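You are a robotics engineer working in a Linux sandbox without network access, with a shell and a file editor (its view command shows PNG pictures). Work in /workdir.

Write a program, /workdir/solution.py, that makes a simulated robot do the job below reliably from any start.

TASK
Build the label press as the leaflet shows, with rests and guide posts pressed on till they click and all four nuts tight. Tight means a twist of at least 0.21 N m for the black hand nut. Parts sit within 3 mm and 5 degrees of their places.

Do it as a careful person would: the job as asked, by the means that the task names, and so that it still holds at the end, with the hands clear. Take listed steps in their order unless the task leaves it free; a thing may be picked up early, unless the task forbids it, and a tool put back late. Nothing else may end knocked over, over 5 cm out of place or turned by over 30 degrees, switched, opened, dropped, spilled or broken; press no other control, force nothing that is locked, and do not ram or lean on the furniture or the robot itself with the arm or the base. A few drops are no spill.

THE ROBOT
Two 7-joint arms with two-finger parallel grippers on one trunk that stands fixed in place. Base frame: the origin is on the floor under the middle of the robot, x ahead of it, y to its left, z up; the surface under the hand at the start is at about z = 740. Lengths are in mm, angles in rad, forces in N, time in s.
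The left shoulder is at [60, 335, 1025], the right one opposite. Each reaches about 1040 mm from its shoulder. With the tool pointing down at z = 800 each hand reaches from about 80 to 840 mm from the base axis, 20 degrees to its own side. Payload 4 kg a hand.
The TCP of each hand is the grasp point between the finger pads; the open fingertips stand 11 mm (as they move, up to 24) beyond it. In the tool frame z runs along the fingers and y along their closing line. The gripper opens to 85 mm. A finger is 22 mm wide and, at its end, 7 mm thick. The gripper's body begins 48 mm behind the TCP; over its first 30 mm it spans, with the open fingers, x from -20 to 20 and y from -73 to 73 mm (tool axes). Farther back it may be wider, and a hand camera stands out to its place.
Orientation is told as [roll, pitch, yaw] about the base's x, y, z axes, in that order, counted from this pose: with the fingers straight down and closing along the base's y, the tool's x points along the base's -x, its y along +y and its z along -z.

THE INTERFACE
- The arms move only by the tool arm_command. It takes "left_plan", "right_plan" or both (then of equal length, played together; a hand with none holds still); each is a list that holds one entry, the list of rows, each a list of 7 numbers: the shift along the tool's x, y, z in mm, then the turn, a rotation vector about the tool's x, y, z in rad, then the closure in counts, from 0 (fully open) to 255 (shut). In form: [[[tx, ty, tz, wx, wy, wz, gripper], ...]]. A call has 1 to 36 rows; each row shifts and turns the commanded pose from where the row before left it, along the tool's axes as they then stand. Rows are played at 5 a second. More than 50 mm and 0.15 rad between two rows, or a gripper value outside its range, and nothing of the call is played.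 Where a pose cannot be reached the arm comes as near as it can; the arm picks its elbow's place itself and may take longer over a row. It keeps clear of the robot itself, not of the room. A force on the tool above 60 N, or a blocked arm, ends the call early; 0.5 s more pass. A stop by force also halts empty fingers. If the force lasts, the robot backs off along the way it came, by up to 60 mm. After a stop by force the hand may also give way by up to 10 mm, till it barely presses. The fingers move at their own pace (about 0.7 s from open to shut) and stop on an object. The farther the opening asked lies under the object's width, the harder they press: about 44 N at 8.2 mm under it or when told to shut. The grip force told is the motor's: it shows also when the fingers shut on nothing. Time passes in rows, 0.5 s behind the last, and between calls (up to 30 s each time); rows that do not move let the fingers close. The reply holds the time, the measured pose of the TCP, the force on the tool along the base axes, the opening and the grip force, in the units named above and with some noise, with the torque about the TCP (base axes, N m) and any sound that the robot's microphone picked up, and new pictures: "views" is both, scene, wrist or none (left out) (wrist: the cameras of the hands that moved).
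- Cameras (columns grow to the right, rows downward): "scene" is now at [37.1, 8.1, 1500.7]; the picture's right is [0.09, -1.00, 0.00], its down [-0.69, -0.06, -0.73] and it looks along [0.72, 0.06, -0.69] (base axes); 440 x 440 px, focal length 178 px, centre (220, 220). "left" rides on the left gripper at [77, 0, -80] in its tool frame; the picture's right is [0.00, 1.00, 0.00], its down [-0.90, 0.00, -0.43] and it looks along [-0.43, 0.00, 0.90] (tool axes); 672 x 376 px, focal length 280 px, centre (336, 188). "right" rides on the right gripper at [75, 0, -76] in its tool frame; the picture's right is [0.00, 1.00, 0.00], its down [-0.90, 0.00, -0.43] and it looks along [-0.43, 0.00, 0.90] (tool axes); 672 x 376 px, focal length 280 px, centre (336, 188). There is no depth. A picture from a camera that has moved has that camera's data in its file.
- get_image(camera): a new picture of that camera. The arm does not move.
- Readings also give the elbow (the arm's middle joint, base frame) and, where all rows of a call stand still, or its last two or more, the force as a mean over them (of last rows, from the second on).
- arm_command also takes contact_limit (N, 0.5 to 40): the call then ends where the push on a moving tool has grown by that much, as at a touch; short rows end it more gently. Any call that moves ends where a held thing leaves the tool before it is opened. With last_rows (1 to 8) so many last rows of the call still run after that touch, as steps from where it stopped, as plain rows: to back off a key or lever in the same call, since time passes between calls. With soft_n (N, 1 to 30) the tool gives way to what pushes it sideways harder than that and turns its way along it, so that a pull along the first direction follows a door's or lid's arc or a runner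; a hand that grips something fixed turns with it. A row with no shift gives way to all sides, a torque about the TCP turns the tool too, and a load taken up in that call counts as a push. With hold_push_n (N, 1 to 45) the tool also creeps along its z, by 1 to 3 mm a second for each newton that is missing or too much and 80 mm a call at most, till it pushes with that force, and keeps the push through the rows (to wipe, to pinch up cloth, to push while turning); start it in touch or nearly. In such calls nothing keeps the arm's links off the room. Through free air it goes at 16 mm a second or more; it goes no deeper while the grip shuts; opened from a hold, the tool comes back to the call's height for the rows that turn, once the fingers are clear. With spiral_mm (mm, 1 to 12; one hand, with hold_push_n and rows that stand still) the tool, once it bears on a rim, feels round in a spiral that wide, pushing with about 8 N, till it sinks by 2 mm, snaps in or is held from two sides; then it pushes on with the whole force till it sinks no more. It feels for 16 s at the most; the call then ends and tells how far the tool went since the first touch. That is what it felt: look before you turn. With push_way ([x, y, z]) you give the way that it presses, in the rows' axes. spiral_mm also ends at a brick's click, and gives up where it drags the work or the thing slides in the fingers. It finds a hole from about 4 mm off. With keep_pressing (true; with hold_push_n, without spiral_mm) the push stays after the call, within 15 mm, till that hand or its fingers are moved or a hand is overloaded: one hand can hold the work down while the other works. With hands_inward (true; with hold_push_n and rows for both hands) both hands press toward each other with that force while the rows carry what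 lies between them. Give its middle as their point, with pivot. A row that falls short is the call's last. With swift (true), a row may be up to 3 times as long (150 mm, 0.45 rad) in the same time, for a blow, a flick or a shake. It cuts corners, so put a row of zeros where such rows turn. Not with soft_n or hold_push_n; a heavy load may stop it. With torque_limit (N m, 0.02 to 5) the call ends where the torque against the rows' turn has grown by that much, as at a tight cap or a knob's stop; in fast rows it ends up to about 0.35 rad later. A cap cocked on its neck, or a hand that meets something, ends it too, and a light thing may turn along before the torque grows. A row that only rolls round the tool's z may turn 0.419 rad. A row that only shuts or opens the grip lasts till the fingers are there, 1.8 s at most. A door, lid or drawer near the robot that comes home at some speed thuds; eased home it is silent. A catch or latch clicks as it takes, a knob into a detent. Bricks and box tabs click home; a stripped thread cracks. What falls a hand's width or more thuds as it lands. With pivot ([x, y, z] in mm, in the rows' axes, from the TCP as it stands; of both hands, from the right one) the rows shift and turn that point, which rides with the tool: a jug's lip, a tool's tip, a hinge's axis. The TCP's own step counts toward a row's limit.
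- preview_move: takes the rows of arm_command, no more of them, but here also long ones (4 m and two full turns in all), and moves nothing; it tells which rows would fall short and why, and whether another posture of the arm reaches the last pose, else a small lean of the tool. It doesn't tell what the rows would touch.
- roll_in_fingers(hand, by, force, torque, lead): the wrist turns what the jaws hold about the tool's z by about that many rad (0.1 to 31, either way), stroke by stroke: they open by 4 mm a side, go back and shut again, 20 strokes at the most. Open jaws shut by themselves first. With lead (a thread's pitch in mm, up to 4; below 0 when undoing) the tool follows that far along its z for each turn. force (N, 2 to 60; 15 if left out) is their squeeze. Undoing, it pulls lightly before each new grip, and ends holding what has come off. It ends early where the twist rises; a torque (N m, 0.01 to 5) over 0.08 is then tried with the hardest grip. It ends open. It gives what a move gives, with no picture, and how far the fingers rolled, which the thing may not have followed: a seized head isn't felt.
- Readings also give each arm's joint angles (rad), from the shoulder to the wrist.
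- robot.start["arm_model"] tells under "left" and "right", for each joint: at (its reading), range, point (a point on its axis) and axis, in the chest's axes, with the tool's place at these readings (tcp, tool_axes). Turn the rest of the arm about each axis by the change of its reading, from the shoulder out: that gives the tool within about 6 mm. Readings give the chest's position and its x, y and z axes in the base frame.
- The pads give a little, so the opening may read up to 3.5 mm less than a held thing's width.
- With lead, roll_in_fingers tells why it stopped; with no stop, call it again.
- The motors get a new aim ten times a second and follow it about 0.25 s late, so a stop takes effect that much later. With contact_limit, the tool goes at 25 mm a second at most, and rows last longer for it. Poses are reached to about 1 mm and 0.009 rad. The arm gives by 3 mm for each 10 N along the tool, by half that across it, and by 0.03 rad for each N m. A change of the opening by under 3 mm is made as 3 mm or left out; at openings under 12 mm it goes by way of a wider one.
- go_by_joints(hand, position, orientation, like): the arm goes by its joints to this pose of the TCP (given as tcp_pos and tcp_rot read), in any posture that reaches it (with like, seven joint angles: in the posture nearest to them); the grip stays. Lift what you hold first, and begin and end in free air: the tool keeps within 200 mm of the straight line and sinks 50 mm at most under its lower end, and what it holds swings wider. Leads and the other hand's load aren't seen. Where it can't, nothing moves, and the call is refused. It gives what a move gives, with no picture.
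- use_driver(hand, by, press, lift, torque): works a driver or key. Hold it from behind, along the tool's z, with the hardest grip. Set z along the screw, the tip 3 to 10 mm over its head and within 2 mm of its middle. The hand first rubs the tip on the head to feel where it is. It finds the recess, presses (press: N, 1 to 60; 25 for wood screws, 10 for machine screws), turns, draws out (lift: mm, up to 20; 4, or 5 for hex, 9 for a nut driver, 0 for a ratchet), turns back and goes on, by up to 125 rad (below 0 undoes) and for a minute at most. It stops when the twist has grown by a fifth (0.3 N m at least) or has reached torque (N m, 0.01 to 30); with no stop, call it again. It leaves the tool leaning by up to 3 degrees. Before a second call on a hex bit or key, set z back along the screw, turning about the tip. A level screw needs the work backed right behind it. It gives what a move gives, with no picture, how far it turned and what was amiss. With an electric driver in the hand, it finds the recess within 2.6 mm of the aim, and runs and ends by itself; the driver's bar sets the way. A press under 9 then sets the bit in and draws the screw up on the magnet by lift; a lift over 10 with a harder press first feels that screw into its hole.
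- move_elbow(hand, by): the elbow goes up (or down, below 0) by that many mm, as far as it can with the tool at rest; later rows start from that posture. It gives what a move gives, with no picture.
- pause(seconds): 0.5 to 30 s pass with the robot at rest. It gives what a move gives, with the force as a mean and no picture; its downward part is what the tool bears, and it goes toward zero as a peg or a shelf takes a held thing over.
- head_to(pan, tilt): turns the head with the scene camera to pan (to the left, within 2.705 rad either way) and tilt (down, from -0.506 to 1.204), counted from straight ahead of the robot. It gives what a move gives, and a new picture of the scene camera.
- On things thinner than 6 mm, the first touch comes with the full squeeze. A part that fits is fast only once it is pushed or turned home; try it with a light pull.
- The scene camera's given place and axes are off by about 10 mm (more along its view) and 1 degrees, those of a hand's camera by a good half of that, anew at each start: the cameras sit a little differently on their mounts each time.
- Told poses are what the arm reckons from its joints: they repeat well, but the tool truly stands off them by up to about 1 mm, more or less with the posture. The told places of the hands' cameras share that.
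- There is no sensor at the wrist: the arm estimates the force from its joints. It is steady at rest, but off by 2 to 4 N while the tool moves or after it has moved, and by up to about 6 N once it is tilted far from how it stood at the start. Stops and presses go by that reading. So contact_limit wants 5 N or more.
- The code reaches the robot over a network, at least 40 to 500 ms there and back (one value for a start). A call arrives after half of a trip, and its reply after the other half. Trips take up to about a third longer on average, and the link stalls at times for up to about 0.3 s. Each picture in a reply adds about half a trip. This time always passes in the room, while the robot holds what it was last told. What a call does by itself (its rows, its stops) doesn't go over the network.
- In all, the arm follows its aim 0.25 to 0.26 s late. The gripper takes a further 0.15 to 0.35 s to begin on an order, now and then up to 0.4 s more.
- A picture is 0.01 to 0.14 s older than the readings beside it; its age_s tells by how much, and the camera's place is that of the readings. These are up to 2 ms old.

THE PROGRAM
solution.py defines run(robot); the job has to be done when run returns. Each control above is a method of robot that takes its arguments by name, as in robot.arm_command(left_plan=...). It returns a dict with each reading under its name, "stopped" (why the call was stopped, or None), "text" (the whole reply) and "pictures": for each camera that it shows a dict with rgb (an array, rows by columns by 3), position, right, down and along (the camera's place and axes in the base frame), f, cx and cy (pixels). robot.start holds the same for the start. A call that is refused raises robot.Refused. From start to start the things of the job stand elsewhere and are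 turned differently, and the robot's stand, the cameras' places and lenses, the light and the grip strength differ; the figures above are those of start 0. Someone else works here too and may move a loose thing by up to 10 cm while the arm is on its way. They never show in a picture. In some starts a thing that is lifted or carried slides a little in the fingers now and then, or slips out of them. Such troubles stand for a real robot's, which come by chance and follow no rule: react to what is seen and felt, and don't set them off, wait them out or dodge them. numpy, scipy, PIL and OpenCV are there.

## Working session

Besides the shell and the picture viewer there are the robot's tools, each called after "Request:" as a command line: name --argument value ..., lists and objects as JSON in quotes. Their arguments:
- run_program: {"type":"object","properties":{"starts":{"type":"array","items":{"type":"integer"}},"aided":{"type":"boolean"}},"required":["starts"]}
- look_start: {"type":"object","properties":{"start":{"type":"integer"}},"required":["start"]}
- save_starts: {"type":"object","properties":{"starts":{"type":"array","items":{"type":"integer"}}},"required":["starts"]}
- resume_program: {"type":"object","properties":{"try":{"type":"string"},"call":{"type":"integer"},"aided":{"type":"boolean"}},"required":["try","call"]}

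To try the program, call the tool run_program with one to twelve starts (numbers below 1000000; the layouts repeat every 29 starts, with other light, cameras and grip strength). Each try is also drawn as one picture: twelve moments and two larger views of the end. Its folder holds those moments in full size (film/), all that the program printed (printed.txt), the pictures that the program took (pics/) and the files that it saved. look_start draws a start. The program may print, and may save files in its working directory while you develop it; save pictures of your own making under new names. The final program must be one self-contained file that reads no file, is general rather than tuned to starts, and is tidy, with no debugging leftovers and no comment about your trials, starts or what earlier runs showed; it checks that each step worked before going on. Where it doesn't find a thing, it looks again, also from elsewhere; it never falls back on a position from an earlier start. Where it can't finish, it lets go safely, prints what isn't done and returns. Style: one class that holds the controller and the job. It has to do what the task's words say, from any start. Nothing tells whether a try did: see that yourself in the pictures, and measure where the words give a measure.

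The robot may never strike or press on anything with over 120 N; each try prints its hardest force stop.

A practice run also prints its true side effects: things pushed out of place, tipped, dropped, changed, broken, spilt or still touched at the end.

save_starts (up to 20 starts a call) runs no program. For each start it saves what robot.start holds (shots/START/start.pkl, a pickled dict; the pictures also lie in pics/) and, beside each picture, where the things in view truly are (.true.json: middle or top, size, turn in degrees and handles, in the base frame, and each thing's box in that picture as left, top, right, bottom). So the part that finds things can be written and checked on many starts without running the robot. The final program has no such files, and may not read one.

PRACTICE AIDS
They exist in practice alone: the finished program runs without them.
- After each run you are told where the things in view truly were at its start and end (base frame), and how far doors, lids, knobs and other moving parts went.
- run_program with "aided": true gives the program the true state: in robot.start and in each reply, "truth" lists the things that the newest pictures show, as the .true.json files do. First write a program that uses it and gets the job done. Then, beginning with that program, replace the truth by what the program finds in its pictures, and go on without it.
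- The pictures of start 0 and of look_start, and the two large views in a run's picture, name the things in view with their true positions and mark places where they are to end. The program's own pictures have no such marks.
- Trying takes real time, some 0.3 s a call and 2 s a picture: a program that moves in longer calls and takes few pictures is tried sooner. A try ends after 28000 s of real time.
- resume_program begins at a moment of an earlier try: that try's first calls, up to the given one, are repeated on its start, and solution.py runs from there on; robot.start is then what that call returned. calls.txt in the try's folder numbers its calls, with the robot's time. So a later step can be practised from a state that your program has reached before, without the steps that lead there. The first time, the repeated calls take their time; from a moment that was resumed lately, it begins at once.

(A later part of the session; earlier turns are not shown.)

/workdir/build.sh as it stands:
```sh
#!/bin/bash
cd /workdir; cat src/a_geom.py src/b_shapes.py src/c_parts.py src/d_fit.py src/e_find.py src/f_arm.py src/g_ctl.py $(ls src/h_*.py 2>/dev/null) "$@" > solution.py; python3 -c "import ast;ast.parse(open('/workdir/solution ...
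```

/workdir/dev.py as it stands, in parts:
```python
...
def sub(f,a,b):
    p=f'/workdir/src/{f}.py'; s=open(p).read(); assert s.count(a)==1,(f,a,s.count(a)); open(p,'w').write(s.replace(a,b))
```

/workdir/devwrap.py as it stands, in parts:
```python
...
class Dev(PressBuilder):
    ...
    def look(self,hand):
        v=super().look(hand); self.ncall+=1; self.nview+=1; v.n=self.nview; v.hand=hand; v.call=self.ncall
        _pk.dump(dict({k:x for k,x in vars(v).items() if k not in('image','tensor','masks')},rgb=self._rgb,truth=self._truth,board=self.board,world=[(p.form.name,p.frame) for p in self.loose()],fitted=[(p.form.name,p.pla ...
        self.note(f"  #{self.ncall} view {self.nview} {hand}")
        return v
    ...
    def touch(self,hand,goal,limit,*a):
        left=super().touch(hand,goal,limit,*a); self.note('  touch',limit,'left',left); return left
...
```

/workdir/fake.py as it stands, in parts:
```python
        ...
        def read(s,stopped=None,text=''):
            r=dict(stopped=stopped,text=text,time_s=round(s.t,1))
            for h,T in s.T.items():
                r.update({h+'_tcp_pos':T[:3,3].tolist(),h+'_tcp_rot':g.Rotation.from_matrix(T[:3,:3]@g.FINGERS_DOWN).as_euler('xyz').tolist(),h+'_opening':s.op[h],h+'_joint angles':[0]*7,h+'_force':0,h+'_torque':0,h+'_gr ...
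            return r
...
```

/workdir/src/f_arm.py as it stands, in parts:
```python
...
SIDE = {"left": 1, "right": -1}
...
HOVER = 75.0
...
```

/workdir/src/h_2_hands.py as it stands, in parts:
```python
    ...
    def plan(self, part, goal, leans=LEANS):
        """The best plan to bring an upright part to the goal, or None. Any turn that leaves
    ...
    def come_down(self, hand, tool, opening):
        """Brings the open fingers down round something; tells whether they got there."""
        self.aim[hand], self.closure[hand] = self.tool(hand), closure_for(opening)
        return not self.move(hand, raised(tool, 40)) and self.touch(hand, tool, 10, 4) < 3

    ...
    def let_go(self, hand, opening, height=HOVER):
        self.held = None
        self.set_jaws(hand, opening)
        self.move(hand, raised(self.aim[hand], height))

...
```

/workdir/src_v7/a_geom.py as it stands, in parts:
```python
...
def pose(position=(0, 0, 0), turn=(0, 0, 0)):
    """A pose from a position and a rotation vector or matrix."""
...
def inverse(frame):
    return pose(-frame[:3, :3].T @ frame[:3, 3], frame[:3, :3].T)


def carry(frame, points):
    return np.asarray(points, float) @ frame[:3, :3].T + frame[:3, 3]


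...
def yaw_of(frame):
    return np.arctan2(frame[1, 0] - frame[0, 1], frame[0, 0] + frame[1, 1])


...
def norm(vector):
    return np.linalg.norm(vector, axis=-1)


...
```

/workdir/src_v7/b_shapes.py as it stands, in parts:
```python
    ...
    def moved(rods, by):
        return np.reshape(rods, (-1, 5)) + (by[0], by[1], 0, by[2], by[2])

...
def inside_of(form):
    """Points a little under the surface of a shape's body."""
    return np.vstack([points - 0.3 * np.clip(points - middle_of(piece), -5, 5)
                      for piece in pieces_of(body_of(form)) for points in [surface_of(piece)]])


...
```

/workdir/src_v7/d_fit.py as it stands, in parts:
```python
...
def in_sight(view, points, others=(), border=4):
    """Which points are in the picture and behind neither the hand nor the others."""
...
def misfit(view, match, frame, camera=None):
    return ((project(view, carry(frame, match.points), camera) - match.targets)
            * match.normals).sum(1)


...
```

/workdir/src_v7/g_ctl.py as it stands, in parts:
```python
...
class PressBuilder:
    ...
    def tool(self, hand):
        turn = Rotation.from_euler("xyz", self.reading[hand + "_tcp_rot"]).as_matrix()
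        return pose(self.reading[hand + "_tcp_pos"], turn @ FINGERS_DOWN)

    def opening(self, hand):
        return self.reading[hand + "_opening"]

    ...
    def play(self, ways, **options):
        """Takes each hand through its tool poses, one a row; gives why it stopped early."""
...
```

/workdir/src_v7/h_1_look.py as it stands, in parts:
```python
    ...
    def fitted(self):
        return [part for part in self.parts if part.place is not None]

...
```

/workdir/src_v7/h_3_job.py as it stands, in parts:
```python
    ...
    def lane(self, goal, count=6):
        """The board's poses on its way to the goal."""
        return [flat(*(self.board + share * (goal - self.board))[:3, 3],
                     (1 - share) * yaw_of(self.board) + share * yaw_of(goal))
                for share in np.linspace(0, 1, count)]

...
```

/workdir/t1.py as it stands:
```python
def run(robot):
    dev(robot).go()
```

```bash
cd /workdir && cat src/b_shapes.py src/d_fit.py
```

```text
# ---------------------------------------------------------------- shapes
# An edge sample is a row [x, y, z, tangent (3), painted, weight, wall], where wall is how far
# along z its twin edge lies. Boxes are (x0, x1, y0, y1, z0, z1), rods (x, y, radius, z0, z1).

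def line(a, b, weight=1.0, painted=False, wall=0.0, step=3.0, most=50):
    a, b = np.array(a, float), np.array(b, float)
    count = np.clip(int(norm(b - a) / step + 0.37), 2, most)
    points = a + np.outer((np.arange(count) + 0.5) / count, b - a)
    return np.c_[points, np.tile([*(b - a) / norm(b - a), painted, weight, wall], (count, 1))]


def circle(x, y, z, radius, weight=1.0, painted=False, wall=0.0, count=24):
    angle = np.arange(count) * 2 * np.pi / count
    c, s, one = np.cos(angle), np.sin(angle), np.ones(count)
    return np.c_[x + radius * c, y + radius * s, z * one, -s, c, 0 * one,
                 painted * one, weight * one, wall * one]


def rectangle(x0, x1, y0, y1, z, **style):
    corners = [(x0, y0, z), (x1, y0, z), (x1, y1, z), (x0, y1, z)]
    return np.vstack([line(corners[i - 1], corners[i], **style) for i in range(4)])


def uprights(x0, x1, y0, y1, z0, z1, **style):
    return np.vstack([line((x, y, z0), (x, y, z1), **style) for x in (x0, x1) for y in (y0, y1)])


def shape(edges=(), boxes=(), rods=(), outlined=(), **facts):
    """Edges to look for, solids that hide things, and rods whose outline shows."""
    return SimpleNamespace(edges=np.vstack([np.zeros((0, 9)), *edges]),
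                           boxes=np.array(boxes, float).reshape(-1, 6),
                           rods=np.array(rods, float).reshape(-1, 5), outlined=outlined,
                           **{"clicks": False, "tumbles": True, "covers": None, **facts})


def merged(members):
    """One shape from (shape, shift) members."""
    def moved(rods, by):
        return np.reshape(rods, (-1, 5)) + (by[0], by[1], 0, by[2], by[2])

    return shape([form.edges + (*by, 0, 0, 0, 0, 0, 0) for form, by in members],
                 np.vstack([form.boxes + np.repeat(by, 2) for form, by in members]),
                 np.vstack([moved(form.rods, by) for form, by in members]),
                 np.vstack([moved(form.outlined, by) for form, by in members]))


def pieces_of(form):
    """Each solid of a shape as a shape of its own."""
    if not hasattr(form, "pieces"):
        form.pieces = [shape(boxes=box) for box in form.boxes] + [shape(rods=r) for r in form.rods]
    return form.pieces


def edges_from(form, eye):
    """The edge samples of a shape, with the outlines of its rods as seen from eye."""
    found = [form.edges]
    for x, y, radius, z0, z1 in form.outlined:
        away = max(np.hypot(eye[0] - x, eye[1] - y), radius + 1e-3)
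        for side in (-1, 1):
            angle = np.arctan2(eye[1] - y, eye[0] - x) + side * np.arccos(radius / away)
            at = (x + radius * np.cos(angle), y + radius * np.sin(angle))
            found.append(line((*at, z0), (*at, z1), step=2.0))
    return np.vstack(found)


def hidden(form, points, eye, slack=0.25):
    """Which points (in the shape's frame) the shape's solids hide from the eye."""
    way = eye - points
    way = np.where(np.abs(way) < 1e-6, 1e-6, way)[:, None]
    points = points[:, None]
    result = np.zeros(len(points), bool)
    if len(form.boxes):
        a = (form.boxes[:, ::2] + slack - points) / way
        b = (form.boxes[:, 1::2] - slack - points) / way
        enter, leave = np.minimum(a, b).max(2), np.maximum(a, b).min(2)
        result |= (np.maximum(enter, 0) < np.minimum(leave, 1)).any(1)
    if len(form.rods):
        offset = points[..., :2] - form.rods[:, :2]
        a = (way[..., :2] ** 2).sum(2)
        b = (offset * way[..., :2]).sum(2)
        root = np.sqrt(np.maximum(b * b - a * ((offset ** 2).sum(2)
                                               - (form.rods[:, 2] - slack) ** 2), 0))
        low = (form.rods[:, 3] + slack - points[..., 2]) / way[..., 2]
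        high = (form.rods[:, 4] - slack - points[..., 2]) / way[..., 2]
        enter = np.maximum((-b - root) / a, np.minimum(low, high))
        leave = np.minimum((-b + root) / a, np.maximum(low, high))
        result |= (np.maximum(enter, 0) < np.minimum(leave, 1)).any(1)
    return result


def fingertip(opening):
    """How far the fingertips stand beyond the TCP."""
    return 11.0 + np.sqrt(57.15 ** 2 - (opening / 2 - 4.9) ** 2) - 43.05


def gripper_shape(opening):
    tip, half = fingertip(opening), opening / 2
    boxes = [(-36, 36, -40, 40, -140, -80)]
    for x, inner, outer, z0, z1 in ((11, half, half + 7, tip - 38, tip),
                                    (8, half + 7, half + 12, tip - 44, tip - 18),
                                    (10, half + 1, half + 18, tip - 52, tip - 36),
                                    (14, half + 6, half + 29, tip - 62, tip - 49),
                                    (20, half, min(half + 40, 73), -80, tip - 60)):
        boxes += [(-x, x, inner, outer, z0, z1), (-x, x, -outer, -inner, z0, z1)]
    return shape(boxes=boxes)


def surface_of(form, step=3.0):
    """Points all over a shape's solids."""
    if not hasattr(form, "surface"):
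        points = []
        for box in form.boxes:
            ticks = [np.linspace(a, b, int((b - a) / step) + 2) for a, b in box.reshape(3, 2)]
            grid = np.stack(np.meshgrid(*ticks), -1).reshape(-1, 3)
            points.append(grid[((grid == box[::2]) | (grid == box[1::2])).any(1)])
        for x, y, radius, z0, z1 in form.rods:
            rings = [(z, radius) for z in np.linspace(z0, z1, int((z1 - z0) / step) + 2)]
            rings += [(z, r) for z in (z0, z1) for r in np.arange(1, radius, step)]
            points += [circle(x, y, z, r, count=int(2 * r) + 4)[:, :3] for z, r in rings]
        form.surface = np.vstack(points)
    return form.surface


@lru_cache(None)
def hand_shape(opening):
    """The gripper with its camera and the wrist."""
    form = shape(boxes=[*gripper_shape(opening).boxes,
                        (36, 100, -65, 65, -115, -65), (-45, 45, -45, 45, -310, -140)])
    surface_of(form, 8.0)
    return form


def lowest(form, frame):
    return carry(frame, surface_of(form))[:, 2].min()


def body_of(form):
    """The main solids of a shape, which have its colour."""
    return getattr(form, "body", form)


def middle_of(form):
    points = surface_of(body_of(form))
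    return (points.min(0) + points.max(0)) / 2


def inside_of(form):
    """Points a little under the surface of a shape's body."""
    return np.vstack([points - 0.3 * np.clip(points - middle_of(piece), -5, 5)
                      for piece in pieces_of(body_of(form)) for points in [surface_of(piece)]])


def radius_of(form):
    return norm(form.edges[:, :2]).max()


def distances_to(form, frame, points):
    """How far each point is from a shape's solids; below zero inside them."""
    points = carry(inverse(frame), points)[:, None]
    boxes, rods = form.boxes, form.rods
    beyond_box = np.maximum(boxes[:, ::2] - points, points - boxes[:, 1::2])
    beyond_rod = np.dstack([norm(points[..., :2] - rods[:, :2]) - rods[:, 2],
                            np.maximum(rods[:, 3] - points[..., 2], points[..., 2] - rods[:, 4])])
    return np.hstack([norm(np.maximum(beyond, 0)) + np.minimum(beyond.max(2), 0)
                      for beyond in (beyond_box, beyond_rod)]).min(1)


def distance_to(form, frame, points):
    return distances_to(form, frame, points).min(initial=1e3)


def points_of(things):
    return np.vstack([carry(frame, surface_of(form)) for form, frame in things])


def cells_of(points):
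    cells = np.clip((points[..., :2] + (0, 800)) / 4, 0, 399).astype(int)
    return cells[..., 0], cells[..., 1]


def height_map(things):
    """How high the table and the things on it stand, in cells of 4 mm."""
    points, ground = points_of(things), np.full((400, 400), TABLE)
    np.maximum.at(ground, cells_of(points), points[:, 2])
    return ground


def depths_in(ground, points):
    return ground[cells_of(points)] - points[..., 2]


def overlap(a, b):
    """Whether two things, each a shape and its pose, take up much the same room."""
    return any((distances_to(*one, carry(frame, inside_of(form))) < -1).mean() > 0.15
               for one, (form, frame) in ((a, b), (b, a)))


# ---------------------------------------------------------------- fitting shapes to pictures
# A view has image, camera (pose: right, down, along), f, centre, tool and opening.

def project(view, points, camera=None):
    local = carry(inverse(view.camera if camera is None else camera), points)
    return view.centre + view.f * local[..., :2] / np.maximum(local[..., 2:], 1.0)


def on_level(view, pixels, z):
    """Where the rays through the pixels meet the level z."""
    pixels = (np.asarray(pixels, float) - view.centre) / view.f
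    rays = np.concatenate([pixels, np.ones_like(pixels[..., :1])], -1) @ view.camera[:3, :3].T
    eye = view.camera[:3, 3]
    return eye + rays * (z - eye[2]) / np.minimum(rays[..., 2:], -1e-3)


def pick_up(image, pixels):
    """The image at (rows, columns, 2) sub-pixel places."""
    pixels = pixels.astype(np.float32)
    return cv2.remap(image, pixels[..., 0], pixels[..., 1], cv2.INTER_LINEAR,
                     borderMode=cv2.BORDER_REPLICATE)


def in_sight(view, points, others=(), border=4):
    """Which points are in the picture and behind neither the hand nor the others."""
    pixels, eye = project(view, points), view.camera[:3, 3]
    seen = ((pixels > border) & (pixels < np.array(view.image.shape[1::-1]) - border - 1)).all(1)
    for form, frame in [(gripper_shape(view.opening), view.tool), *others]:
        back = inverse(frame)
        seen[seen] = ~hidden(form, carry(back, points[seen]), carry(back, eye), slack=-1.2)
    return seen


def visible_edges(view, form, frame, others=()):
    """The samples that should show, their pixels, and the picture's normals there.
    Of twin edges that run together in the picture only the nearer one counts."""
    eye = carry(inverse(frame), view.camera[:3, 3])
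    edges = edges_from(form, eye)
    edges = edges[~hidden(form, edges[:, :3], eye)]
    edges = edges[in_sight(view, carry(frame, edges[:, :3]), others)]
    pixels, along, twin = (project(view, carry(frame, edges[:, :3] + step))
                           for step in (0, 0.1 * edges[:, 3:6], edges[:, 8:] * (0, 0, 1)))
    normals = (along - pixels)[:, ::-1] * (1, -1) / np.maximum(norm(along - pixels), 1e-9)[:, None]
    apart = abs(((twin - pixels) * normals).sum(1))
    edges[(apart > 1) & (apart < 4), 7] *= 0.3
    clear = (edges[:, 8] * (eye[2] - edges[:, 2]) <= 0) | (apart > 4)
    return edges[clear], pixels[clear], normals[clear]


def edge_strength(view, edges, pixels, normals, reach):
    """How much the picture looks like each edge, at half-pixel offsets along its normal."""
    count = int(2 * reach)
    offsets = np.arange(-count - 5, count + 6) / 2
    places = pixels[:, None] + offsets[:, None] * normals[:, None]
    beside = normals[:, None, ::-1] * (1, -1)
    profile = sum(pick_up(view.image, places + k * beside) for k in (-1, 0, 1)) / 3
    step = norm(profile[:, 6:-4] - profile[:, 4:-6] + profile[:, 7:-3] - profile[:, 3:-7]) / 2
    red = profile[..., 0]
    ridge = (red[:, 4:-6] + red[:, 5:-5] + red[:, 6:-4]) / 3 - (red[:, :-10] + red[:, 10:]) / 2
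    return offsets[5:-5], np.where(edges[:, 6:7] > 0, np.maximum(ridge, 0), step)


def match_edges(view, form, frame, others, reach):
    """For each sample that should show, the nearby place in the picture where it does."""
    edges, pixels, normals = visible_edges(view, form, frame, others)
    match = SimpleNamespace(points=edges[:, :3], normals=normals, targets=pixels,
                            expected=edges[:, 7], weights=edges[:, 7], offsets=np.zeros(0))
    if len(edges):
        offsets, strength = edge_strength(view, edges, pixels, normals, reach + 0.5)
        before, here, after = strength[:, :-2], strength[:, 1:-1], strength[:, 2:]
        peaks = (here >= before) & (here > after) & (here > view.grain)
        worth = peaks * np.sqrt(here) * np.exp(-0.5 * (offsets[1:-1] / reach) ** 2)
        best = np.arange(len(edges)), worth.argmax(1)
        bend = np.minimum(before[best] - 2 * here[best] + after[best], -1e-6)
        match.offsets = offsets[1:-1][best[1]] + np.clip(
            0.25 * (before[best] - after[best]) / bend, -0.25, 0.25)
        match.targets = pixels + match.offsets[:, None] * normals
        match.weights = edges[:, 7] * peaks[best] * np.minimum(here[best] / (4 * view.grain), 1)
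    return match


def misfit(view, match, frame, camera=None):
    return ((project(view, carry(frame, match.points), camera) - match.targets)
            * match.normals).sum(1)


def solve(residuals, weights, start, spread, scale):
    """Robust least squares; each unknown is expected within its spread of zero."""
    x, prior = np.array(start, float), 1 / np.square(spread)
    now = residuals(x)
    nudge = np.minimum(spread, 1.0) * 1e-3
    slope = np.stack([(residuals(x + step) - now) / step.sum() for step in np.diag(nudge)], 1)
    change = np.zeros(len(x))
    for _ in range(5):
        trust = weights / (1 + ((now + slope @ change) / scale) ** 2) ** 2
        change = -np.linalg.solve(slope.T * trust @ slope + np.diag(prior),
                                  slope.T * trust @ now + prior * x)
    return x + change


def fit(views, form, frame, spread, others=(), reaches=(4, 3, 2, 1.5), about=None):
    """Moves a shape onto its edges in the views. It shifts and turns in the frame `about`
    (else its own) by about `spread`: three lengths, three angles.
    Gives the pose, the share of its edges that were found, and how many should show."""
    about = frame if about is None else about
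    back, x = inverse(about) @ frame, np.zeros(6)

    def moved(x):
        return about @ pose(x[:3], x[3:]) @ back

    def residuals(x):
        return np.concatenate([misfit(view, match, moved(x)) for view, match in zip(views, matches)])

    for reach in reaches:
        matches = [match_edges(view, form, moved(x), others, reach) for view in views]
        weights = np.concatenate([match.weights for match in matches])
        x = solve(residuals, weights, x, np.maximum(spread, 1e-4), max(0.8, reach / 2))
    expected = np.concatenate([match.expected for match in matches])
    found = expected @ ((weights > 0) & (np.abs(residuals(x)) < 1.0))
    return moved(x), found / max(expected.sum(), 1e-6), expected.sum()


def edge_match(view, points, tangents):
    """How well the picture's edges run along the tangents at the points, from -0.5 to 1."""
    if view.tensor is None:
        dx, dy = (cv2.Sobel(view.image, cv2.CV_32F, *way) / 4 for way in ((1, 0), (0, 1)))
        tensor = np.dstack([(dx * dx).sum(2), (dx * dy).sum(2), (dy * dy).sum(2)])
        tensor /= (tensor[..., :1] + tensor[..., 2:]) + (4 * view.grain) ** 2
        view.tensor = cv2.GaussianBlur(tensor, (0, 0), 1.0)
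    pixels = project(view, points)
    tx, ty = np.moveaxis(project(view, points + tangents) - pixels, 2, 0)
    xx, xy, yy = np.moveaxis(pick_up(view.tensor, pixels), 2, 0)
    across = (xx * ty * ty - 2 * xy * tx * ty + yy * tx * tx) / (tx * tx + ty * ty + 1e-9)
    return 1.5 * across - 0.5 * (xx + yy)


def search(view, form, frames, reach, others=()):
    """Coarse start for a fit: the best of the frames, each shifted level by up to reach mm."""
    best, best_score = frames[0], -np.inf
    for frame in frames:
        edges = visible_edges(view, form, frame, others)[0]
        if len(edges) < 6:
            continue
        edges = edges[::1 + len(edges) // 150]
        points, weights = carry(frame, edges[:, :3]), edges[:, 7]
        step = 1.6 * norm(points.mean(0) - view.camera[:3, 3]) / view.f
        ticks = np.arange(-int(reach / step), int(reach / step) + 1) * step
        shifts = np.array([(x, y, 0) for x in ticks for y in ticks])
        match = edge_match(view, points + shifts[:, None], edges[:, 3:6] @ frame[:3, :3].T)
        scores = match @ weights / (weights.sum() + 10)
        if scores.max() > best_score:
            best, best_score = shifted(frame, shifts[scores.argmax()]), scores.max()
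    return best


def solve_mount(views, matches, board):
    """The camera's offset from its told pose, and the board's pose, that suit all views."""
    def unpack(x):
        return pose(x[:3], x[3:6]), board @ flat(*x[6:])

    def residuals(x):
        offset, frame = unpack(x)
        return np.concatenate([misfit(view, match, frame, view.told @ offset)
                               for view, match in zip(views, matches)])

    x, weights = np.zeros(10), np.concatenate([match.weights for match in matches])
    spread = np.array([5, 5, 10, 0.01, 0.01, 0.01, 30, 30, 2, 0.1]) / 4
    for scale in (100, 20, 5, 1.5, 1.5):
        x = solve(residuals, weights, x, spread, scale)
    return unpack(x)
```

```bash
cd /workdir && cat src/e_find.py; ./build.sh; awk 'length>100{print FILENAME": "FNR": "length}' src/*.py; python3 -m pyflakes solution.py 2>&1 | head
```

```text
# ---------------------------------------------------------------- finding parts by colour

def colour_masks(view):
    """One mask for each colour of part, with the light's cast and level taken from the table."""
    if view.masks is None:
        r, g, b = np.moveaxis(view.image + 1, 2, 0)
        table = (r < 0.92 * g) & (r > 0.62 * g) & (b < 0.95 * g) & (b > 0.62 * g) & (g > 60)
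        level = np.median(view.image[table], 0) if table.mean() > 0.01 else (120, 152, 117)
        r, g, b = 0.79 * r / level[0], g / level[1], 0.77 * b / level[2]
        grey = (np.abs(r / g - 1.02) < 0.13) & (np.abs(b / g - 0.98) < 0.16)
        yellow = (r > 0.85 * g) & (r < 1.7 * g) & (b < 0.62 * g) & (b < 0.5 * r) & (g > 0.25)
        masks = {
            "table": table,
            "brown": (r > 1.12 * g) & (r < 1.7 * g) & (b > 0.7 * g) & (g < 0.9) & (g > 0.15),
            "wood": (r > 1.1 * g) & (r < 1.6 * g) & (b < 0.8 * g) & (b > 0.35 * g) & (g > 0.45),
            "steel": grey & (g > 0.45),
            "white": grey & (g > 0.8),
            "yellow": yellow,
            "brass": yellow | ((r > 0.9 * g) & (b < 1.1 * g) & (g > 0.9)),
            "blue": (b > 1.25 * g) & (b > 1.6 * r),
            "red": (r > 1.9 * g) & (r > 0.15),
            "black": ((grey & (g < 0.75)) | (np.maximum(r, g) < 0.3)) & (r < 1.22 * b),
        }
        view.masks = {name: mask.astype(np.float32) for name, mask in masks.items()}
        enclosed = cv2.morphologyEx(view.masks["black"], cv2.MORPH_CLOSE, np.ones((23, 23)))
        view.masks["black"][yellow & (enclosed > 0)] = 1          # a nut's brass middle
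    return view.masks


def colour_share(view, form, frame, others=(), colour=None):
    """How much of what should show of a shape has this colour, or else its own."""
    points = surface_of(body_of(form))
    points = points[~hidden(form, points, carry(inverse(frame), view.camera[:3, 3]))]
    points = carry(frame, points)
    points = points[in_sight(view, points, others)]
    if not len(points):
        return 0.0
    return pick_up(colour_masks(view)[colour or form.colour], project(view, points)[None]).mean()


def lookalikes(view, form, things):
    """The pieces of the things that show in a shape's colour."""
    return [(piece, frame) for other, frame in things for piece in pieces_of(other)
            if other.colour == form.colour
            or colour_share(view, piece, frame, colour=form.colour) > 0.6]


def colour_peaks(view, form, level, others, count):
    """Poses on a level at which a shape's footprint covers its colour, best first."""
    size = radius_of(form)
    cell = max(1.5, size / 30)
    x0, x1, y0, y1 = TABLE_AREA
    grid = np.stack(np.meshgrid(np.arange(x0 - 50, x1, cell), np.arange(y0, y1, cell), [level],
                                indexing="ij"), -1)[:, :, 0]
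    pixels = project(view, grid)
    inside = ((pixels > 0) & (pixels < view.image.shape[1::-1])).all(2)
    if not inside.any():
        return []
    window = np.ix_(inside.any(1), inside.any(0))
    grid, pixels, inside = grid[window], pixels[window], inside[window]
    colour = pick_up(colour_masks(view)[form.colour], pixels) * (inside & (grid[..., 0] > x0))
    coloured = colour > 0
    colour[coloured] *= in_sight(view, grid[coloured], others)
    ticks = np.arange(-int(size / cell) - 3, int(size / cell) + 4) * cell
    below = np.stack(np.meshgrid(ticks, ticks, [-100], indexing="ij"), -1).reshape(-1, 3)
    yaws = np.arange(0, min(form.period, np.pi) - 0.01, ROUND if size < 40 else rad(6))
    scores = []
    for yaw in yaws:
        core = hidden(body_of(form), carry(flat(0, 0, 0, -yaw), below),
                      np.array([0, 0, 1e6]), slack=0).astype(np.float32).reshape(len(ticks), -1)
        rim = cv2.dilate(core, np.ones((7, 7))) - core
        scores.append(cv2.filter2D(colour, -1, core / core.sum() - 0.6 * rim / rim.sum(),
                                   borderType=cv2.BORDER_CONSTANT))
    score, best = np.max(scores, 0), np.argmax(scores, 0)
    peaks = []
    while len(peaks) < count and score.max() > 0.25:
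        at = np.unravel_index(score.argmax(), score.shape)
        peaks.append(flat(*grid[at], yaws[best[at]]))
        score[norm(grid - grid[at]) < max(12, 0.3 * size)] = 0
    return peaks


def refit(view, form, frame, reach, others=()):
    """A part at rest, looked for within reach mm of the frame; gives what fit gives."""
    about = pose(frame[:3, 3])
    step = 0 if form.period == ROUND and abs(frame[2, 2]) > 0.99 else 1.5 / radius_of(form)
    turns = np.arange(-3, 4) * step if step else [0]
    frames = [about @ flat(0, 0, 0, turn) @ inverse(about) @ frame for turn in turns]
    frame = search(view, form, frames, reach, others)
    return fit([view], form, frame, (3, 3, 0.2, 0, 0, step), others, about=pose(frame[:3, 3]))


def shows_whole(view, form, frame, others=()):
    """Whether a part would lie within the picture, near enough and mostly uncovered."""
    pixels, eye = project(view, carry(frame, form.edges[:, :3])), view.camera[:3, 3]
    points = carry(frame, inside_of(form))
    points = points[points[:, 2] >= np.median(points[:, 2])][::5]
    return (((pixels > 2) & (pixels < np.array(view.image.shape[1::-1]) - 3)).all()
            and norm(frame[:2, 3] - eye[:2]) < eye[2] - frame[2, 3]
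            and in_sight(view, points, others).mean() > 0.7)


def confirm(view, form, frame, reach, others=(), least=0.75):
    """The share of a part's edges that show near the frame (0 if it isn't there), and its pose."""
    frame, share, _ = refit(view, form, frame, reach, others)
    there = (share > least and shows_whole(view, form, frame, others)
             and (share > 0.9 or colour_share(view, form, frame, others) > 0.2))
    return share * there, frame


def detect(view, form, others=()):
    """The poses of the parts of a kind that the view shows upright on the table, best first."""
    found = [confirm(view, form, peak @ flat(0, 0, -form.face, turn), 6 + 0.15 * radius_of(form),
                     others)
             for peak in colour_peaks(view, form, TABLE + form.face, others, form.count + 3)
             for turn in ((0, np.pi) if form.period > np.pi else (0,))]
    return [frame for share, frame in sorted(found, key=lambda item: -item[0]) if share]


def stray_colour(view, form, things):
    """The mask of a shape's colour without the hand and the known parts of its kind.
    It counts half where some other known thing has that colour."""
    mask = colour_masks(view)[form.colour].copy()
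    points = on_level(view, np.c_[columns, rows], TABLE)
    new = in_sight(view, points, [thing for thing in things if thing[0] is form])
    mask[rows, columns] = (new * (points[:, 0] > TABLE_AREA[0])
                           * (0.5 + 0.5 * in_sight(view, points, lookalikes(view, form, things))))
    return cv2.GaussianBlur(cv2.morphologyEx(mask, cv2.MORPH_CLOSE, np.ones((5, 5))), (0, 0), 1.5)


def places_to_try(view, form, spot, things):
    """Points around a spot at which a part that has fallen may lie, the nearest first."""
    peaks = colour_peaks(view, form, TABLE + 10, lookalikes(view, form, things), 40)
    points = [peak[:3, 3] for peak in peaks if norm(peak[:2, 3] - spot[:2]) < 150
              and peak[0, 3] < 900 + radius_of(form)]
    return sorted(points[:3], key=lambda point: norm(point - spot))


def likely_poses(views, form, near, things):
    """Poses of any tilt near a place that suit a shape's colour and edges, best first.
    A swarm of random poses is shaken less and less, while the worse ones are dropped."""
    masks = [stray_colour(view, form, things) for view in views]
    chance, count, middle = np.random.default_rng(0), 20000, middle_of(form)
    body = chance.choice(inside_of(form), 60) - middle
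    ground = cv2.erode(height_map(things), np.ones((5, 5)))
    edges = chance.choice(form.edges, 80, False, form.edges[:, 7] / form.edges[:, 7].sum())

    def worth(places, turns, with_edges):
        axes, places = turns.transpose(0, 2, 1), places[:, None]
        points, total = body @ axes + places, 0
        for view, mask in zip(views, masks):
            total += pick_up(mask, project(view, points)).mean(1)
            if with_edges:
                eyes = ((view.camera[:3, 3] - places) @ turns + middle).repeat(len(edges), 1)
                behind = hidden(form, np.tile(edges[:, :3], (len(turns), 1)), np.vstack(eyes))
                match = edge_match(view, (edges[:, :3] - middle) @ axes + places,
                                   edges[:, 3:6] @ axes)
                total += 1.5 * (~behind.reshape(match.shape) * (match - 0.1)).mean(1)
        return total / len(views) - 0.5 * np.maximum(depths_in(ground, points), 0).mean(1)

    def shaken(turns, by):
        return Rotation.from_rotvec(chance.normal(0, by, (len(turns), 3))).as_matrix() @ turns

    places = chance.uniform((-50, -50, 0), (50, 50, 90), (count, 3)) + (*near[:2], TABLE)
    tilts = chance.choice((0.1, 3 if form.tumbles else 0.4), (count, 1))
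    turns = shaken(shaken(np.tile(np.eye(3), (count, 1, 1)), tilts), (0, 0, 10))
    for with_edges, steps, keeps in ((False, (10, 2), (3000, 500)), (True, (3, 0.4), (500, 40))):
        scores = worth(places, turns, with_edges)
        for step, keep in zip(np.geomspace(*steps, 40), np.geomspace(*keeps, 40)):
            best = np.argsort(-scores)[:int(keep)]
            places, turns, scores = places[best], turns[best], scores[best]
            new_places = places + chance.normal(0, step / 2, places.shape)
            new_turns = shaken(turns, step / radius_of(form))
            new_scores = worth(new_places, new_turns, with_edges)
            gain = new_scores > scores
            places[gain], turns[gain] = new_places[gain], new_turns[gain]
            scores[gain] = new_scores[gain]
    return [pose(places[i], turns[i]) @ pose(-middle)
            for i in np.argsort(-scores) if scores[i] > 0.3]


def levelled(form, frame):
    """The nearest pose in which a part lies flat on one of its faces."""
    up = frame[2, :3]
    on_its_side = form.period == ROUND and abs(up[2]) < 0.7
    face = up * ((1, 1, 0) if on_its_side else np.abs(up) == np.abs(up).max())
    axis = np.cross(face / norm(face), up)
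    return about_point(frame, middle_of(form), axis / np.sinc(np.arcsin(norm(axis)) / np.pi))


def grounded(form, frame):
    """The pose set onto the table or the board, if it is nearly there."""
    gap = min((lowest(form, frame) - level for level in (TABLE, BOARD_TOP)), key=abs)
    return raised(frame, -gap) if -5 < gap < 3 else frame


def socket_shows(view, frame):
    """Above 0 where a dark socket shows in a part's underside, below 0 where it should and
    does not; 0 where the underside is turned away."""
    eye = carry(inverse(frame), view.camera[:3, 3])
    points = carry(frame, [(0, 0, 0), (7, 0, 0), (-7, 0, 0), (0, 7, 0), (0, -7, 0)])
    mouth, *rim = pick_up(view.image, project(view, points)[None])[0].sum(1) + 1
    return (eye[2] < -0.2 * norm(eye)) * max(0.8 - mouth / np.median(rim), -0.3)


def detect_fallen(views, form, near, things):
    """The pose of a part that lies in any way near a place, or None."""
    middle, size, starts = middle_of(form), radius_of(form), []

    def tried(start):
        frame, share, count = fit(views, form, start, (5, 5, 5, *[4 / size] * 3), things,
                                  about=pose(carry(start, middle)))
        if lowest(form, frame) < TABLE - 5 or any(overlap((form, frame), it) for it in things):
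            share = 0
        favour = 0.02 * frame[2, 2] + 0.4 * form.clicks * sum(socket_shows(view, frame)
                                                              for view in views)
        return (share > 0.7, (share - 0.6) * count * (1 + favour)), frame

    turns = [(0, 0, 0), (0, 0, 2)]
    if form.tumbles:
        turns = [(0, 0, 0), (2, 0, 0), (1, 0, 0), (-1, 0, 0), (0, 1, 0), (0, -1, 0)]
    for rough in likely_poses(views, form, near, things):
        if len(starts) < 48 and not any(alike(rough, start, 2, 2 / size) for start in starts):
            starts += [about_point(start, middle, QUARTER * np.array(turn))
                       for start in (rough, levelled(form, rough)) for turn in turns]
    if not starts:
        return None
    best = max(map(tried, starts), key=lambda item: item[0])
    starts = [grounded(form, levelled(form, best[1])) @ pose(shift)
              for shift in 2.5 * np.vstack([np.eye(3), -np.eye(3), np.zeros(3)])]
    (found, _), frame = max(best, *map(tried, starts), key=lambda item: item[0])
    if alike(frame, levelled(form, frame), 1e3, 1.5 / size):
        frame = levelled(form, frame)
    return grounded(form, frame) if found else None


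def table_edge(view):
    """The x at which the table begins."""
    x, y = view.camera[0, 3] + np.arange(-150, 0), view.camera[1, 3] + np.arange(-250, 251, 5)
    grid = np.stack(np.meshgrid(x, y, [TABLE], indexing="ij"), -1)[:, :, 0]
    share = pick_up(colour_masks(view)["table"], project(view, grid)).mean(1)
    return x[np.nonzero(share < 0.15 * share.max())[0].max(initial=0)]


def on_table(board):
    return flat(*board[:2, 3], BOARD_TOP, yaw_of(board))


def sight_board(view, guess, turns):
    """The board near the guess, as a camera shows it whose pose is only roughly known."""
    frames = [shifted(guess, (0, 0, z)) @ flat(0, 0, 0, turn)
              for z in range(-20, 21, 5) for turn in turns]
    frame = search(view, BOARD, frames, 20)
    return fit([view], BOARD, frame, (5, 5, 5, 0.02, 0.02, 0.02), (), (5, 4, 3, 2, 1.5))


def detect_board(view):
    """The board's pose, or None."""
    for peak in colour_peaks(view, BOARD, BOARD_TOP, (), 2):
        for quarters in (0, 2, 1, 3):
            frame, share, count = sight_board(view, peak @ flat(0, 0, 0, quarters * QUARTER),
                                              np.arange(-4, 5) * 0.02)
            if share > 0.8 and count > 150:
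                return on_table(frame)
    return None


src/d_fit.py: 112: 101
src/h_3_job.py: 46: 103
src/h_3_job.py: 55: 102
src/h_3_job.py: 203: 102
src/h_3_job.py: 228: 105
python3.13: No module named pyflakes
```

```bash
cd /workdir && cat > /tmp/e.py <<'EOF'
from dev import sub
sub('a_geom', '''import re
from contextlib''', '''"""Builds the label press in the order of its leaflet.

The hand cameras are calibrated on the press board, and the parts are found by their colour and
their edges. Each part is looked at once more in the fingers, lined up over its pins or studs and
set down by touch. Rests and guide posts are pressed till they click, the nuts are turned till the
twist has risen, and every other part is checked in a picture. A part that has been moved or has
slipped is looked for, stood up if need be, and taken again. The board is drawn within reach for
the work and slid back at the end.

Lengths are in mm, angles in rad, forces in N.
"""
import re
from contextlib''')
sub('d_fit', '''        return np.concatenate([misfit(view, match, moved(x)) for view, match in zip(views, matches)])
''', '''        return np.hstack([misfit(view, match, moved(x)) for view, match in zip(views, matches)])
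''')
sub('h_3_job', '''        if not all(self.come_down(hand, tools[hand], plan.width + 14) for hand, plan in plans.items()):
''', '''        if not all(self.come_down(hand, tools[hand], plans[hand].width + 14) for hand in SIDE):
''')
sub('h_3_job', '''        count = int(norm(ahead) / 8 + abs(yaw_of(goal) - yaw_of(start)) / 0.04) + 3
        self.play({hand: [board @ inverse(start) @ self.aim[hand] for board in self.lane(goal, count)]
                   for hand in SIDE})
''', '''        count = int(norm(ahead) / 8 + abs(yaw_of(goal) - yaw_of(start)) / 0.04) + 3
        motions = [board @ inverse(start) for board in self.lane(goal, count)]
        self.play({hand: [motion @ self.aim[hand] for motion in motions] for hand in SIDE})
''')
sub('h_3_job', '''        for part in self.fitted():
            if part.form is form and in_sight(view, carry(seat, inside_of(form)), loose).mean() > 0.5:
''', '''        uncovered = in_sight(view, carry(seat, inside_of(form)), loose).mean() > 0.5
        for part in self.fitted():
            if part.form is form and uncovered:
''')
sub('h_3_job', '''        self.let_go(hand, max(plan.width + 8, self.opening(hand)), (tool - self.aim[hand])[2, 3] + HOVER)
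''', '''        rise = tool[2, 3] + HOVER - self.aim[hand][2, 3]
        self.let_go(hand, max(plan.width + 8, self.opening(hand)), rise)
''')
EOF
PYTHONPATH=/workdir python3 /tmp/e.py; awk 'length>100{print FILENAME": "FNR": "length}' src/*.py
./build.sh devwrap.py t1.py && (time python3 fake.py 3 2>&1 | tail -5) && (python3 fake.py 7 2>&1 | tail -5)
```

```text
src/d_fit.py: 112: 101
src/h_3_job.py: 46: 103
src/h_3_job.py: 55: 102
src/h_3_job.py: 203: 102
src/h_3_job.py: 228: 105
TROUBLE step 1 AttributeError("'types.SimpleNamespace' object has no attribute 'camera'")
Stopped: 'types.SimpleNamespace' object has no attribute 'camera'. Not done: fit a white platen, fit a red rubber rest, fit a red rubber rest, fit a white guide post, fit a white guide post, fit a blue bearing block, fit a blue bearing block, fit a hinge bar, fit a yellow bearing top, fit a yellow bearing top, fit a black hand nut, fit a black hand nut, fit a printing screen, fit a brass strip, fit a black hand nut, fit a black hand nut, slide the press back.
calls 48 t 26.20
cpu 1 carries 2
TROUBLE step 1 AttributeError("'types.SimpleNamespace' object has no attribute 'camera'")
Stopped: 'types.SimpleNamespace' object has no attribute 'camera'. Not done: fit a white platen, fit a red rubber rest, fit a red rubber rest, fit a white guide post, fit a white guide post, fit a blue bearing block, fit a blue bearing block, fit a hinge bar, fit a yellow bearing top, fit a yellow bearing top, fit a black hand nut, fit a black hand nut, fit a printing screen, fit a brass strip, fit a black hand nut, fit a black hand nut, slide the press back.
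calls 44 t 18.60
cpu 1 carries 1Traceback (most recent call last):
  File "/tmp/e.py", line 1, in <module>
    from dev import sub
  File "/workdir/dev.py", line 3, in <module>
    if os.path.exists(f'/workdir/src/{f}.py'): exec(compile(open(f'/workdir/src/{f}.py').read(),f,'exec'))
                                               ~~~~^^^^^^^^^^^^^^^^^^^^^^^^^^^^^^^^^^^^^^^^^^^^^^^^^^^^^^^
  File "a_geom", line 7, in <module>
    R=np.array([pic['right'],pic['down'],pic['along']]).T; u,_,vt=np.linalg.svd(R); return pose(pic['position'],u@vt)
    ^^^^^^
ModuleNotFoundError: No module named 'cv2'

real	0m1.477s
user	0m1.496s
sys	0m0.161s
```

```bash
cd /workdir && python3 /tmp/e.py; awk 'length>100{print FILENAME": "FNR": "length}' src/*.py; grep -c turn_costs src/*.py; cat fake.py
```

```text
src/a_geom.py:0
src/b_shapes.py:0
src/c_parts.py:0
src/d_fit.py:0
src/e_find.py:0
src/f_arm.py:1
src/g_ctl.py:0
src/h_1_look.py:0
src/h_2_hands.py:2
src/h_3_job.py:0
# offline stand-in: perfect arms and perfect sight; checks the flow, the row limits and collisions along the ways
import sys,os,pickle,time,warnings; warnings.simplefilter('ignore')
import numpy as np
from types import SimpleNamespace as NS
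def make(start,slips=(),topple=None,verbose=False):
    G={}; exec(compile(open('/workdir/solution.py').read(),'solution.py','exec'),G); g=NS(**G)
    G['in_sight']=lambda v,p,*a: np.ones(len(p),bool)
    D=pickle.load(open(f'/workdir/runs/016_start{start}/state_2.pkl','rb'))
    class Refused(Exception): pass
    class R:
        def __init__(s):
            s.Refused=Refused; s.T={h:g.tool_pose((560,400*d,950),0,g.LEAN) for h,d in g.SIDE.items()}; s.op={h:85. for h in g.SIDE}; s.t=0; s.n=0; s.worst={}
            s.start=s.read(); s.start['pictures']={h:dict(position=[0,0,0],right=[1,0,0],down=[0,1,0],along=[0,0,1]) for h in g.SIDE}
        def read(s,stopped=None,text=''):
            r=dict(stopped=stopped,text=text,time_s=round(s.t,1))
            for h,T in s.T.items():
                r.update({h+'_tcp_pos':T[:3,3].tolist(),h+'_tcp_rot':g.Rotation.from_matrix(T[:3,:3]@g.FINGERS_DOWN).as_euler('xyz').tolist(),h+'_opening':s.op[h],h+'_joint angles':[0]*7,h+'_force':0,h+'_torque':0,h+'_gripper_force':0})
            return r
        def go_by_joints(s,hand,position,orientation,like):
            s.T[hand]=g.pose(position,g.Rotation.from_euler('xyz',orientation).as_matrix()@g.FINGERS_DOWN); return s.read()
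        def roll_in_fingers(s,hand,**k): s.op[hand]=44.; return s.read('rose to the torque','fingers rolled: 20')
        def arm_command(s,**k):
            b=s.b; text=''; s.n+=1
            plans={h:k[h+'_plan'][0] for h in g.SIDE if h+'_plan' in k}
            assert len({len(p) for p in plans.values()})==1
            for h,rows in plans.items():
                assert 1<=len(rows)<=36
                fn=[f.function for f in __import__('inspect').stack(0)[1:9]]
                if rows[0][6]==255 and s.op[h]!=0:
                    if 'grasp' in fn: s.op[h]=s.plan.width
                    elif 'slide_board' in fn: s.op[h]=19. if b.filled(g.pose((-70,105.5,0))) else 10.
                    elif not b.held: s.op[h]=0
                elif rows[0][6]<255: s.op[h]=float(np.interp(rows[0][6],(0,50,100,150,200,255),(85,68.3,52.4,35.2,18.4,0)))
                things=b.things(but=b.held and b.held.part) if b.board is not None else []
                pts=g.points_of(things) if things else None
                for i,r in enumerate(rows):
                    assert np.linalg.norm(r[:3])<=50 and (np.linalg.norm(r[3:6])<=0.15 or (np.linalg.norm(r[3:5])<1e-6 and np.linalg.norm(r[:3])<1e-6 and abs(r[5])<0.419)),(fn,i,r)
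                    s.T[h]=s.T[h]@g.pose(r[:3],r[3:6]); s.t+=0.2
                    if g.stretch(h,s.T[h])>725: print('  far',fn[2:6],g.stretch(h,s.T[h]),s.T[h][:3,3].round())
                    if pts is not None and not {'slide_board','press_on'}&set(fn) and 'touch' not in fn:
                        near=pts[g.norm(pts-s.T[h][:3,3])<200]
                        d=g.distance_to(g.hand_shape(round(s.op[h])),s.T[h],near[::2]) if len(near) else 99
                        if b.held and 'bring' in fn and len(near) and i>1: d=min(d,g.distance_to(b.held.part.form,s.T[h]@b.held.held,near))
                        if d<0.5 and not ({'let_go','set_jaws'}&set(fn) and i<3): print('  close',round(d,1),fn[2:7],i,len(rows),s.T[h][:3,3].round())
                    if b.held and 'bring' in fn and i==len(rows)//2:
                        s.carries=getattr(s,'carries',0)+1
                        if s.carries in slips:
                            F=s.T[h]@b.held.held; F=g.flat(*F[:3,3],g.yaw_of(F))@g.pose(turn=topple or (0,0,0)); f=b.held.part.form
                            onb=g.distance_to(g.BOARD,b.board,np.array([[*F[:2,3],750]]))<15
                            b.held.part.true=g.raised(F,(g.BOARD_TOP if onb else g.TABLE)-g.lowest(f,F)); s.op[h]=0
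                            return s.read('the held thing left the tool')
                if 'press_on' in fn and 'touch' in fn: text='heard: snap'
            return s.read(None,text)
    r=R()
    class B(g.Dev):
        def note(s,*a):
            if verbose and not str(a[0]).startswith((' ','Trace')): print(*[g._fmt(x) for x in a])
        def save(s,i): pass
        def look(s,hand): return NS(tool=s.tool(hand),n=0)
        def take_in(s,*a): pass
        def see_board(s,*a): return s.board
        def see_held(s,view,plan): return view.tool@plan.held
        def sits(s,hand,form,place): return True
        def grasp(s,plan): r.plan=plan; return super().grasp(plan)
        def put_down(s,plan,spot): plan.part.true=spot; super().put_down(plan,spot)
        def find(s,part):
            s.look_at('left' if part.last[1]>0 else 'right',part.last,290); s.look_round(part.last); part.frame=part.true; part.fallen=False
    b=B(r); r.b=b; b.load(D); b.aim=dict(r.T)
    for p in b.parts:
        if p.frame is None: p.frame=g.flat(600,0,g.TABLE) if p.form is g.STRIP else g.flat(755,-458,g.TABLE)
    return g,b,r
if __name__=='__main__':
    os.chdir('/tmp'); a=sys.argv
    g,b,r=make(int(a[1]),eval(a[2]) if len(a)>2 else (),eval(a[3]) if len(a)>3 else None,len(a)>4)
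    t=time.time(); b.go(1,99); print('cpu',round(time.time()-t), 'carries',r.carries)
```

```bash
cd /workdir && python3 - <<'EOF'
s=open('fake.py').read()
s=s.replace("def look(s,hand): return NS(tool=s.tool(hand),n=0)","def look(s,hand): return NS(tool=s.tool(hand),n=0,camera=s.tool(hand)@g.pose((77,0,-80),np.array([[0,1,0],[-.9,0,-.436],[-.436,0,.9]]).T),f=280.,centre=np.array([336.,188.]))")
open('fake.py','w').write(s)
EOF
./build.sh devwrap.py t1.py && (time python3 fake.py 3 '()' None v 2>&1 | grep -v "^picked\|^put_on" | tail -50) && (python3 fake.py 7 2>&1 | tail -5)
```

```text
pick white platen <566.9 247.9 740.0 | 0.0 -0.0 171.6> right cost 9.88 w 56 72 hd 82 lean 35
=== step 2 fit a red rubber rest after call 46 t 17.20
pick red rubber rest <632.4 361.9 740.0 | 0.0 0.0 0.0> left cost 0.98 w 18 34 hd 0 lean 25
=== step 3 fit a red rubber rest after call 63 t 42.20
pick red rubber rest <542.1 372.7 740.0 | -0.0 0.0 0.0> left cost 1.23 w 18 34 hd 0 lean 25
=== step 4 fit a white guide post after call 79 t 65.20
pick white guide post <553.9 111.7 740.0 | -0.0 0.0 -0.0> right cost 1.08 w 19 35 hd 45 lean 25
=== step 5 fit a white guide post after call 96 t 92.00
pick white guide post <543.7 -163.3 740.0 | -0.0 0.0 -0.0> left cost 1.13 w 19 35 hd -45 lean 25
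=== step 6 fit a blue bearing block after call 113 t 119.00
pick brass strip <552.0 -21.4 740.0 | -0.0 -0.0 -2.5> left cost 7.39 w 19 35 hd -93 lean 25
put_down brass strip <560.0 -250.0 740.0 | 0.0 0.0 0.0> left w 19 tool <560.0 -245.4 769.0 | -180.0 -25.0 -90.0>
pick black hand nut <664.8 -156.6 740.0 | -0.0 0.0 0.0> right cost 1.09 w 29.50 45.50 hd 15 lean 25
put_down black hand nut <635.0 -350.0 740.0 | 0.0 0.0 -15.0> right w 29.50 tool <630.7 -350.0 769.6 | 180.0 -25.0 0.0>
slide <740.4 32.2 765.5 | 0.0 0.0 3.4> -> <609.0 0.0 765.5 | 0.0 0.0 0.0>
slid <606.1 -0.7 765.5 | 0.0 0.0 -0.0>
pick blue bearing block <751.1 -276.3 739.9 | 0.0 -0.0 167.4> right cost 4.38 w 22 38 hd -13 lean 25
=== step 7 fit a blue bearing block after call 165 t 233.20
pick blue bearing block <755.2 -205.6 739.9 | -0.0 -0.0 154.8> right cost 4.55 w 22 38 hd -25 lean 25
=== step 8 fit a hinge bar after call 175 t 251.40
pick hinge bar <894.1 -302.5 739.9 | 0.0 0.0 16.6> right cost 3.27 w 8 24 hd 17 lean 25
=== step 9 fit a yellow bearing top after call 185 t 266.20
pick yellow bearing top <717.3 -328.0 739.9 | -0.0 0.0 -4.8> right cost 13.70 w 22 38 hd -5 lean 25
=== step 10 fit a yellow bearing top after call 198 t 294.80
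pick yellow bearing top <734.7 -393.5 740.0 | -0.0 -0.0 150.2> right cost 11.47 w 66 82 hd 60 lean 25
=== step 11 fit a black hand nut after call 208 t 312.60
pick black hand nut <635.0 -350.0 740.0 | 0.0 0.0 -15.0> right cost 4.83 w 29.50 45.50 hd -0 lean 0
=== step 12 fit a black hand nut after call 228 t 329.60
pick black hand nut <647.2 -244.9 740.0 | 0.0 -0.0 0.0> right cost 1.47 w 29.50 45.50 hd 15 lean 25
put_down black hand nut <635.0 200.0 740.0 | 0.0 0.0 30.0> right w 29.50 tool <632.0 197.0 769.6 | 180.0 -25.0 45.0>
pick black hand nut <635.0 200.0 740.0 | 0.0 0.0 30.0> left cost 4.95 w 29.50 45.50 hd -15 lean 0
=== step 13 fit a printing screen after call 264 t 383.60
pick printing screen <765.4 326.7 739.8 | -0.0 -0.0 -10.9> left cost 3.48 w 20 36 hd -11 lean 25
=== step 14 fit a brass strip after call 275 t 402.60
pick brass strip <560.0 -250.0 740.0 | 0.0 0.0 0.0> left cost 7.72 w 19 35 hd -90 lean 25
=== step 15 fit a black hand nut after call 285 t 419.80
pick black hand nut <754.0 -457.5 740.0 | 0.0 0.0 0.0> right cost 6.80 w 29.50 45.50 hd -15 lean 0
  close 0.2 ['play', 'bring', 'fit_part', 'go', 'attempt'] 0 29 [ 754. -457.  772.]
=== step 16 fit a black hand nut after call 306 t 441.00
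pick black hand nut <755.0 -458.0 740.0 | 0.0 0.0 0.0> right cost 1.78 w 29.50 45.50 hd -15 lean 25
put_down black hand nut <685.0 200.0 740.0 | 0.0 0.0 60.0> right w 29.50 tool <682.0 197.0 769.6 | 180.0 -25.0 45.0>
pick black hand nut <685.0 200.0 740.0 | 0.0 0.0 60.0> left cost 2.63 w 29.50 45.50 hd -15 lean 0
=== step 17 slide the press back after call 343 t 499.40
slide <606.1 -0.7 765.5 | 0.0 0.0 -0.0> -> <740.4 32.2 765.5 | 0.0 0.0 3.4>
slid <743.3 32.9 765.5 | 0.0 0.0 3.4>
The press is built.
clear_hands
calls 359 t 532.00
calls 359 t 532.00
cpu 33 carries 21
The press is built.
calls 343 t 490.80
cpu 31 carries 20
real	0m33.481s
user	0m30.889s
sys	0m2.658s
```

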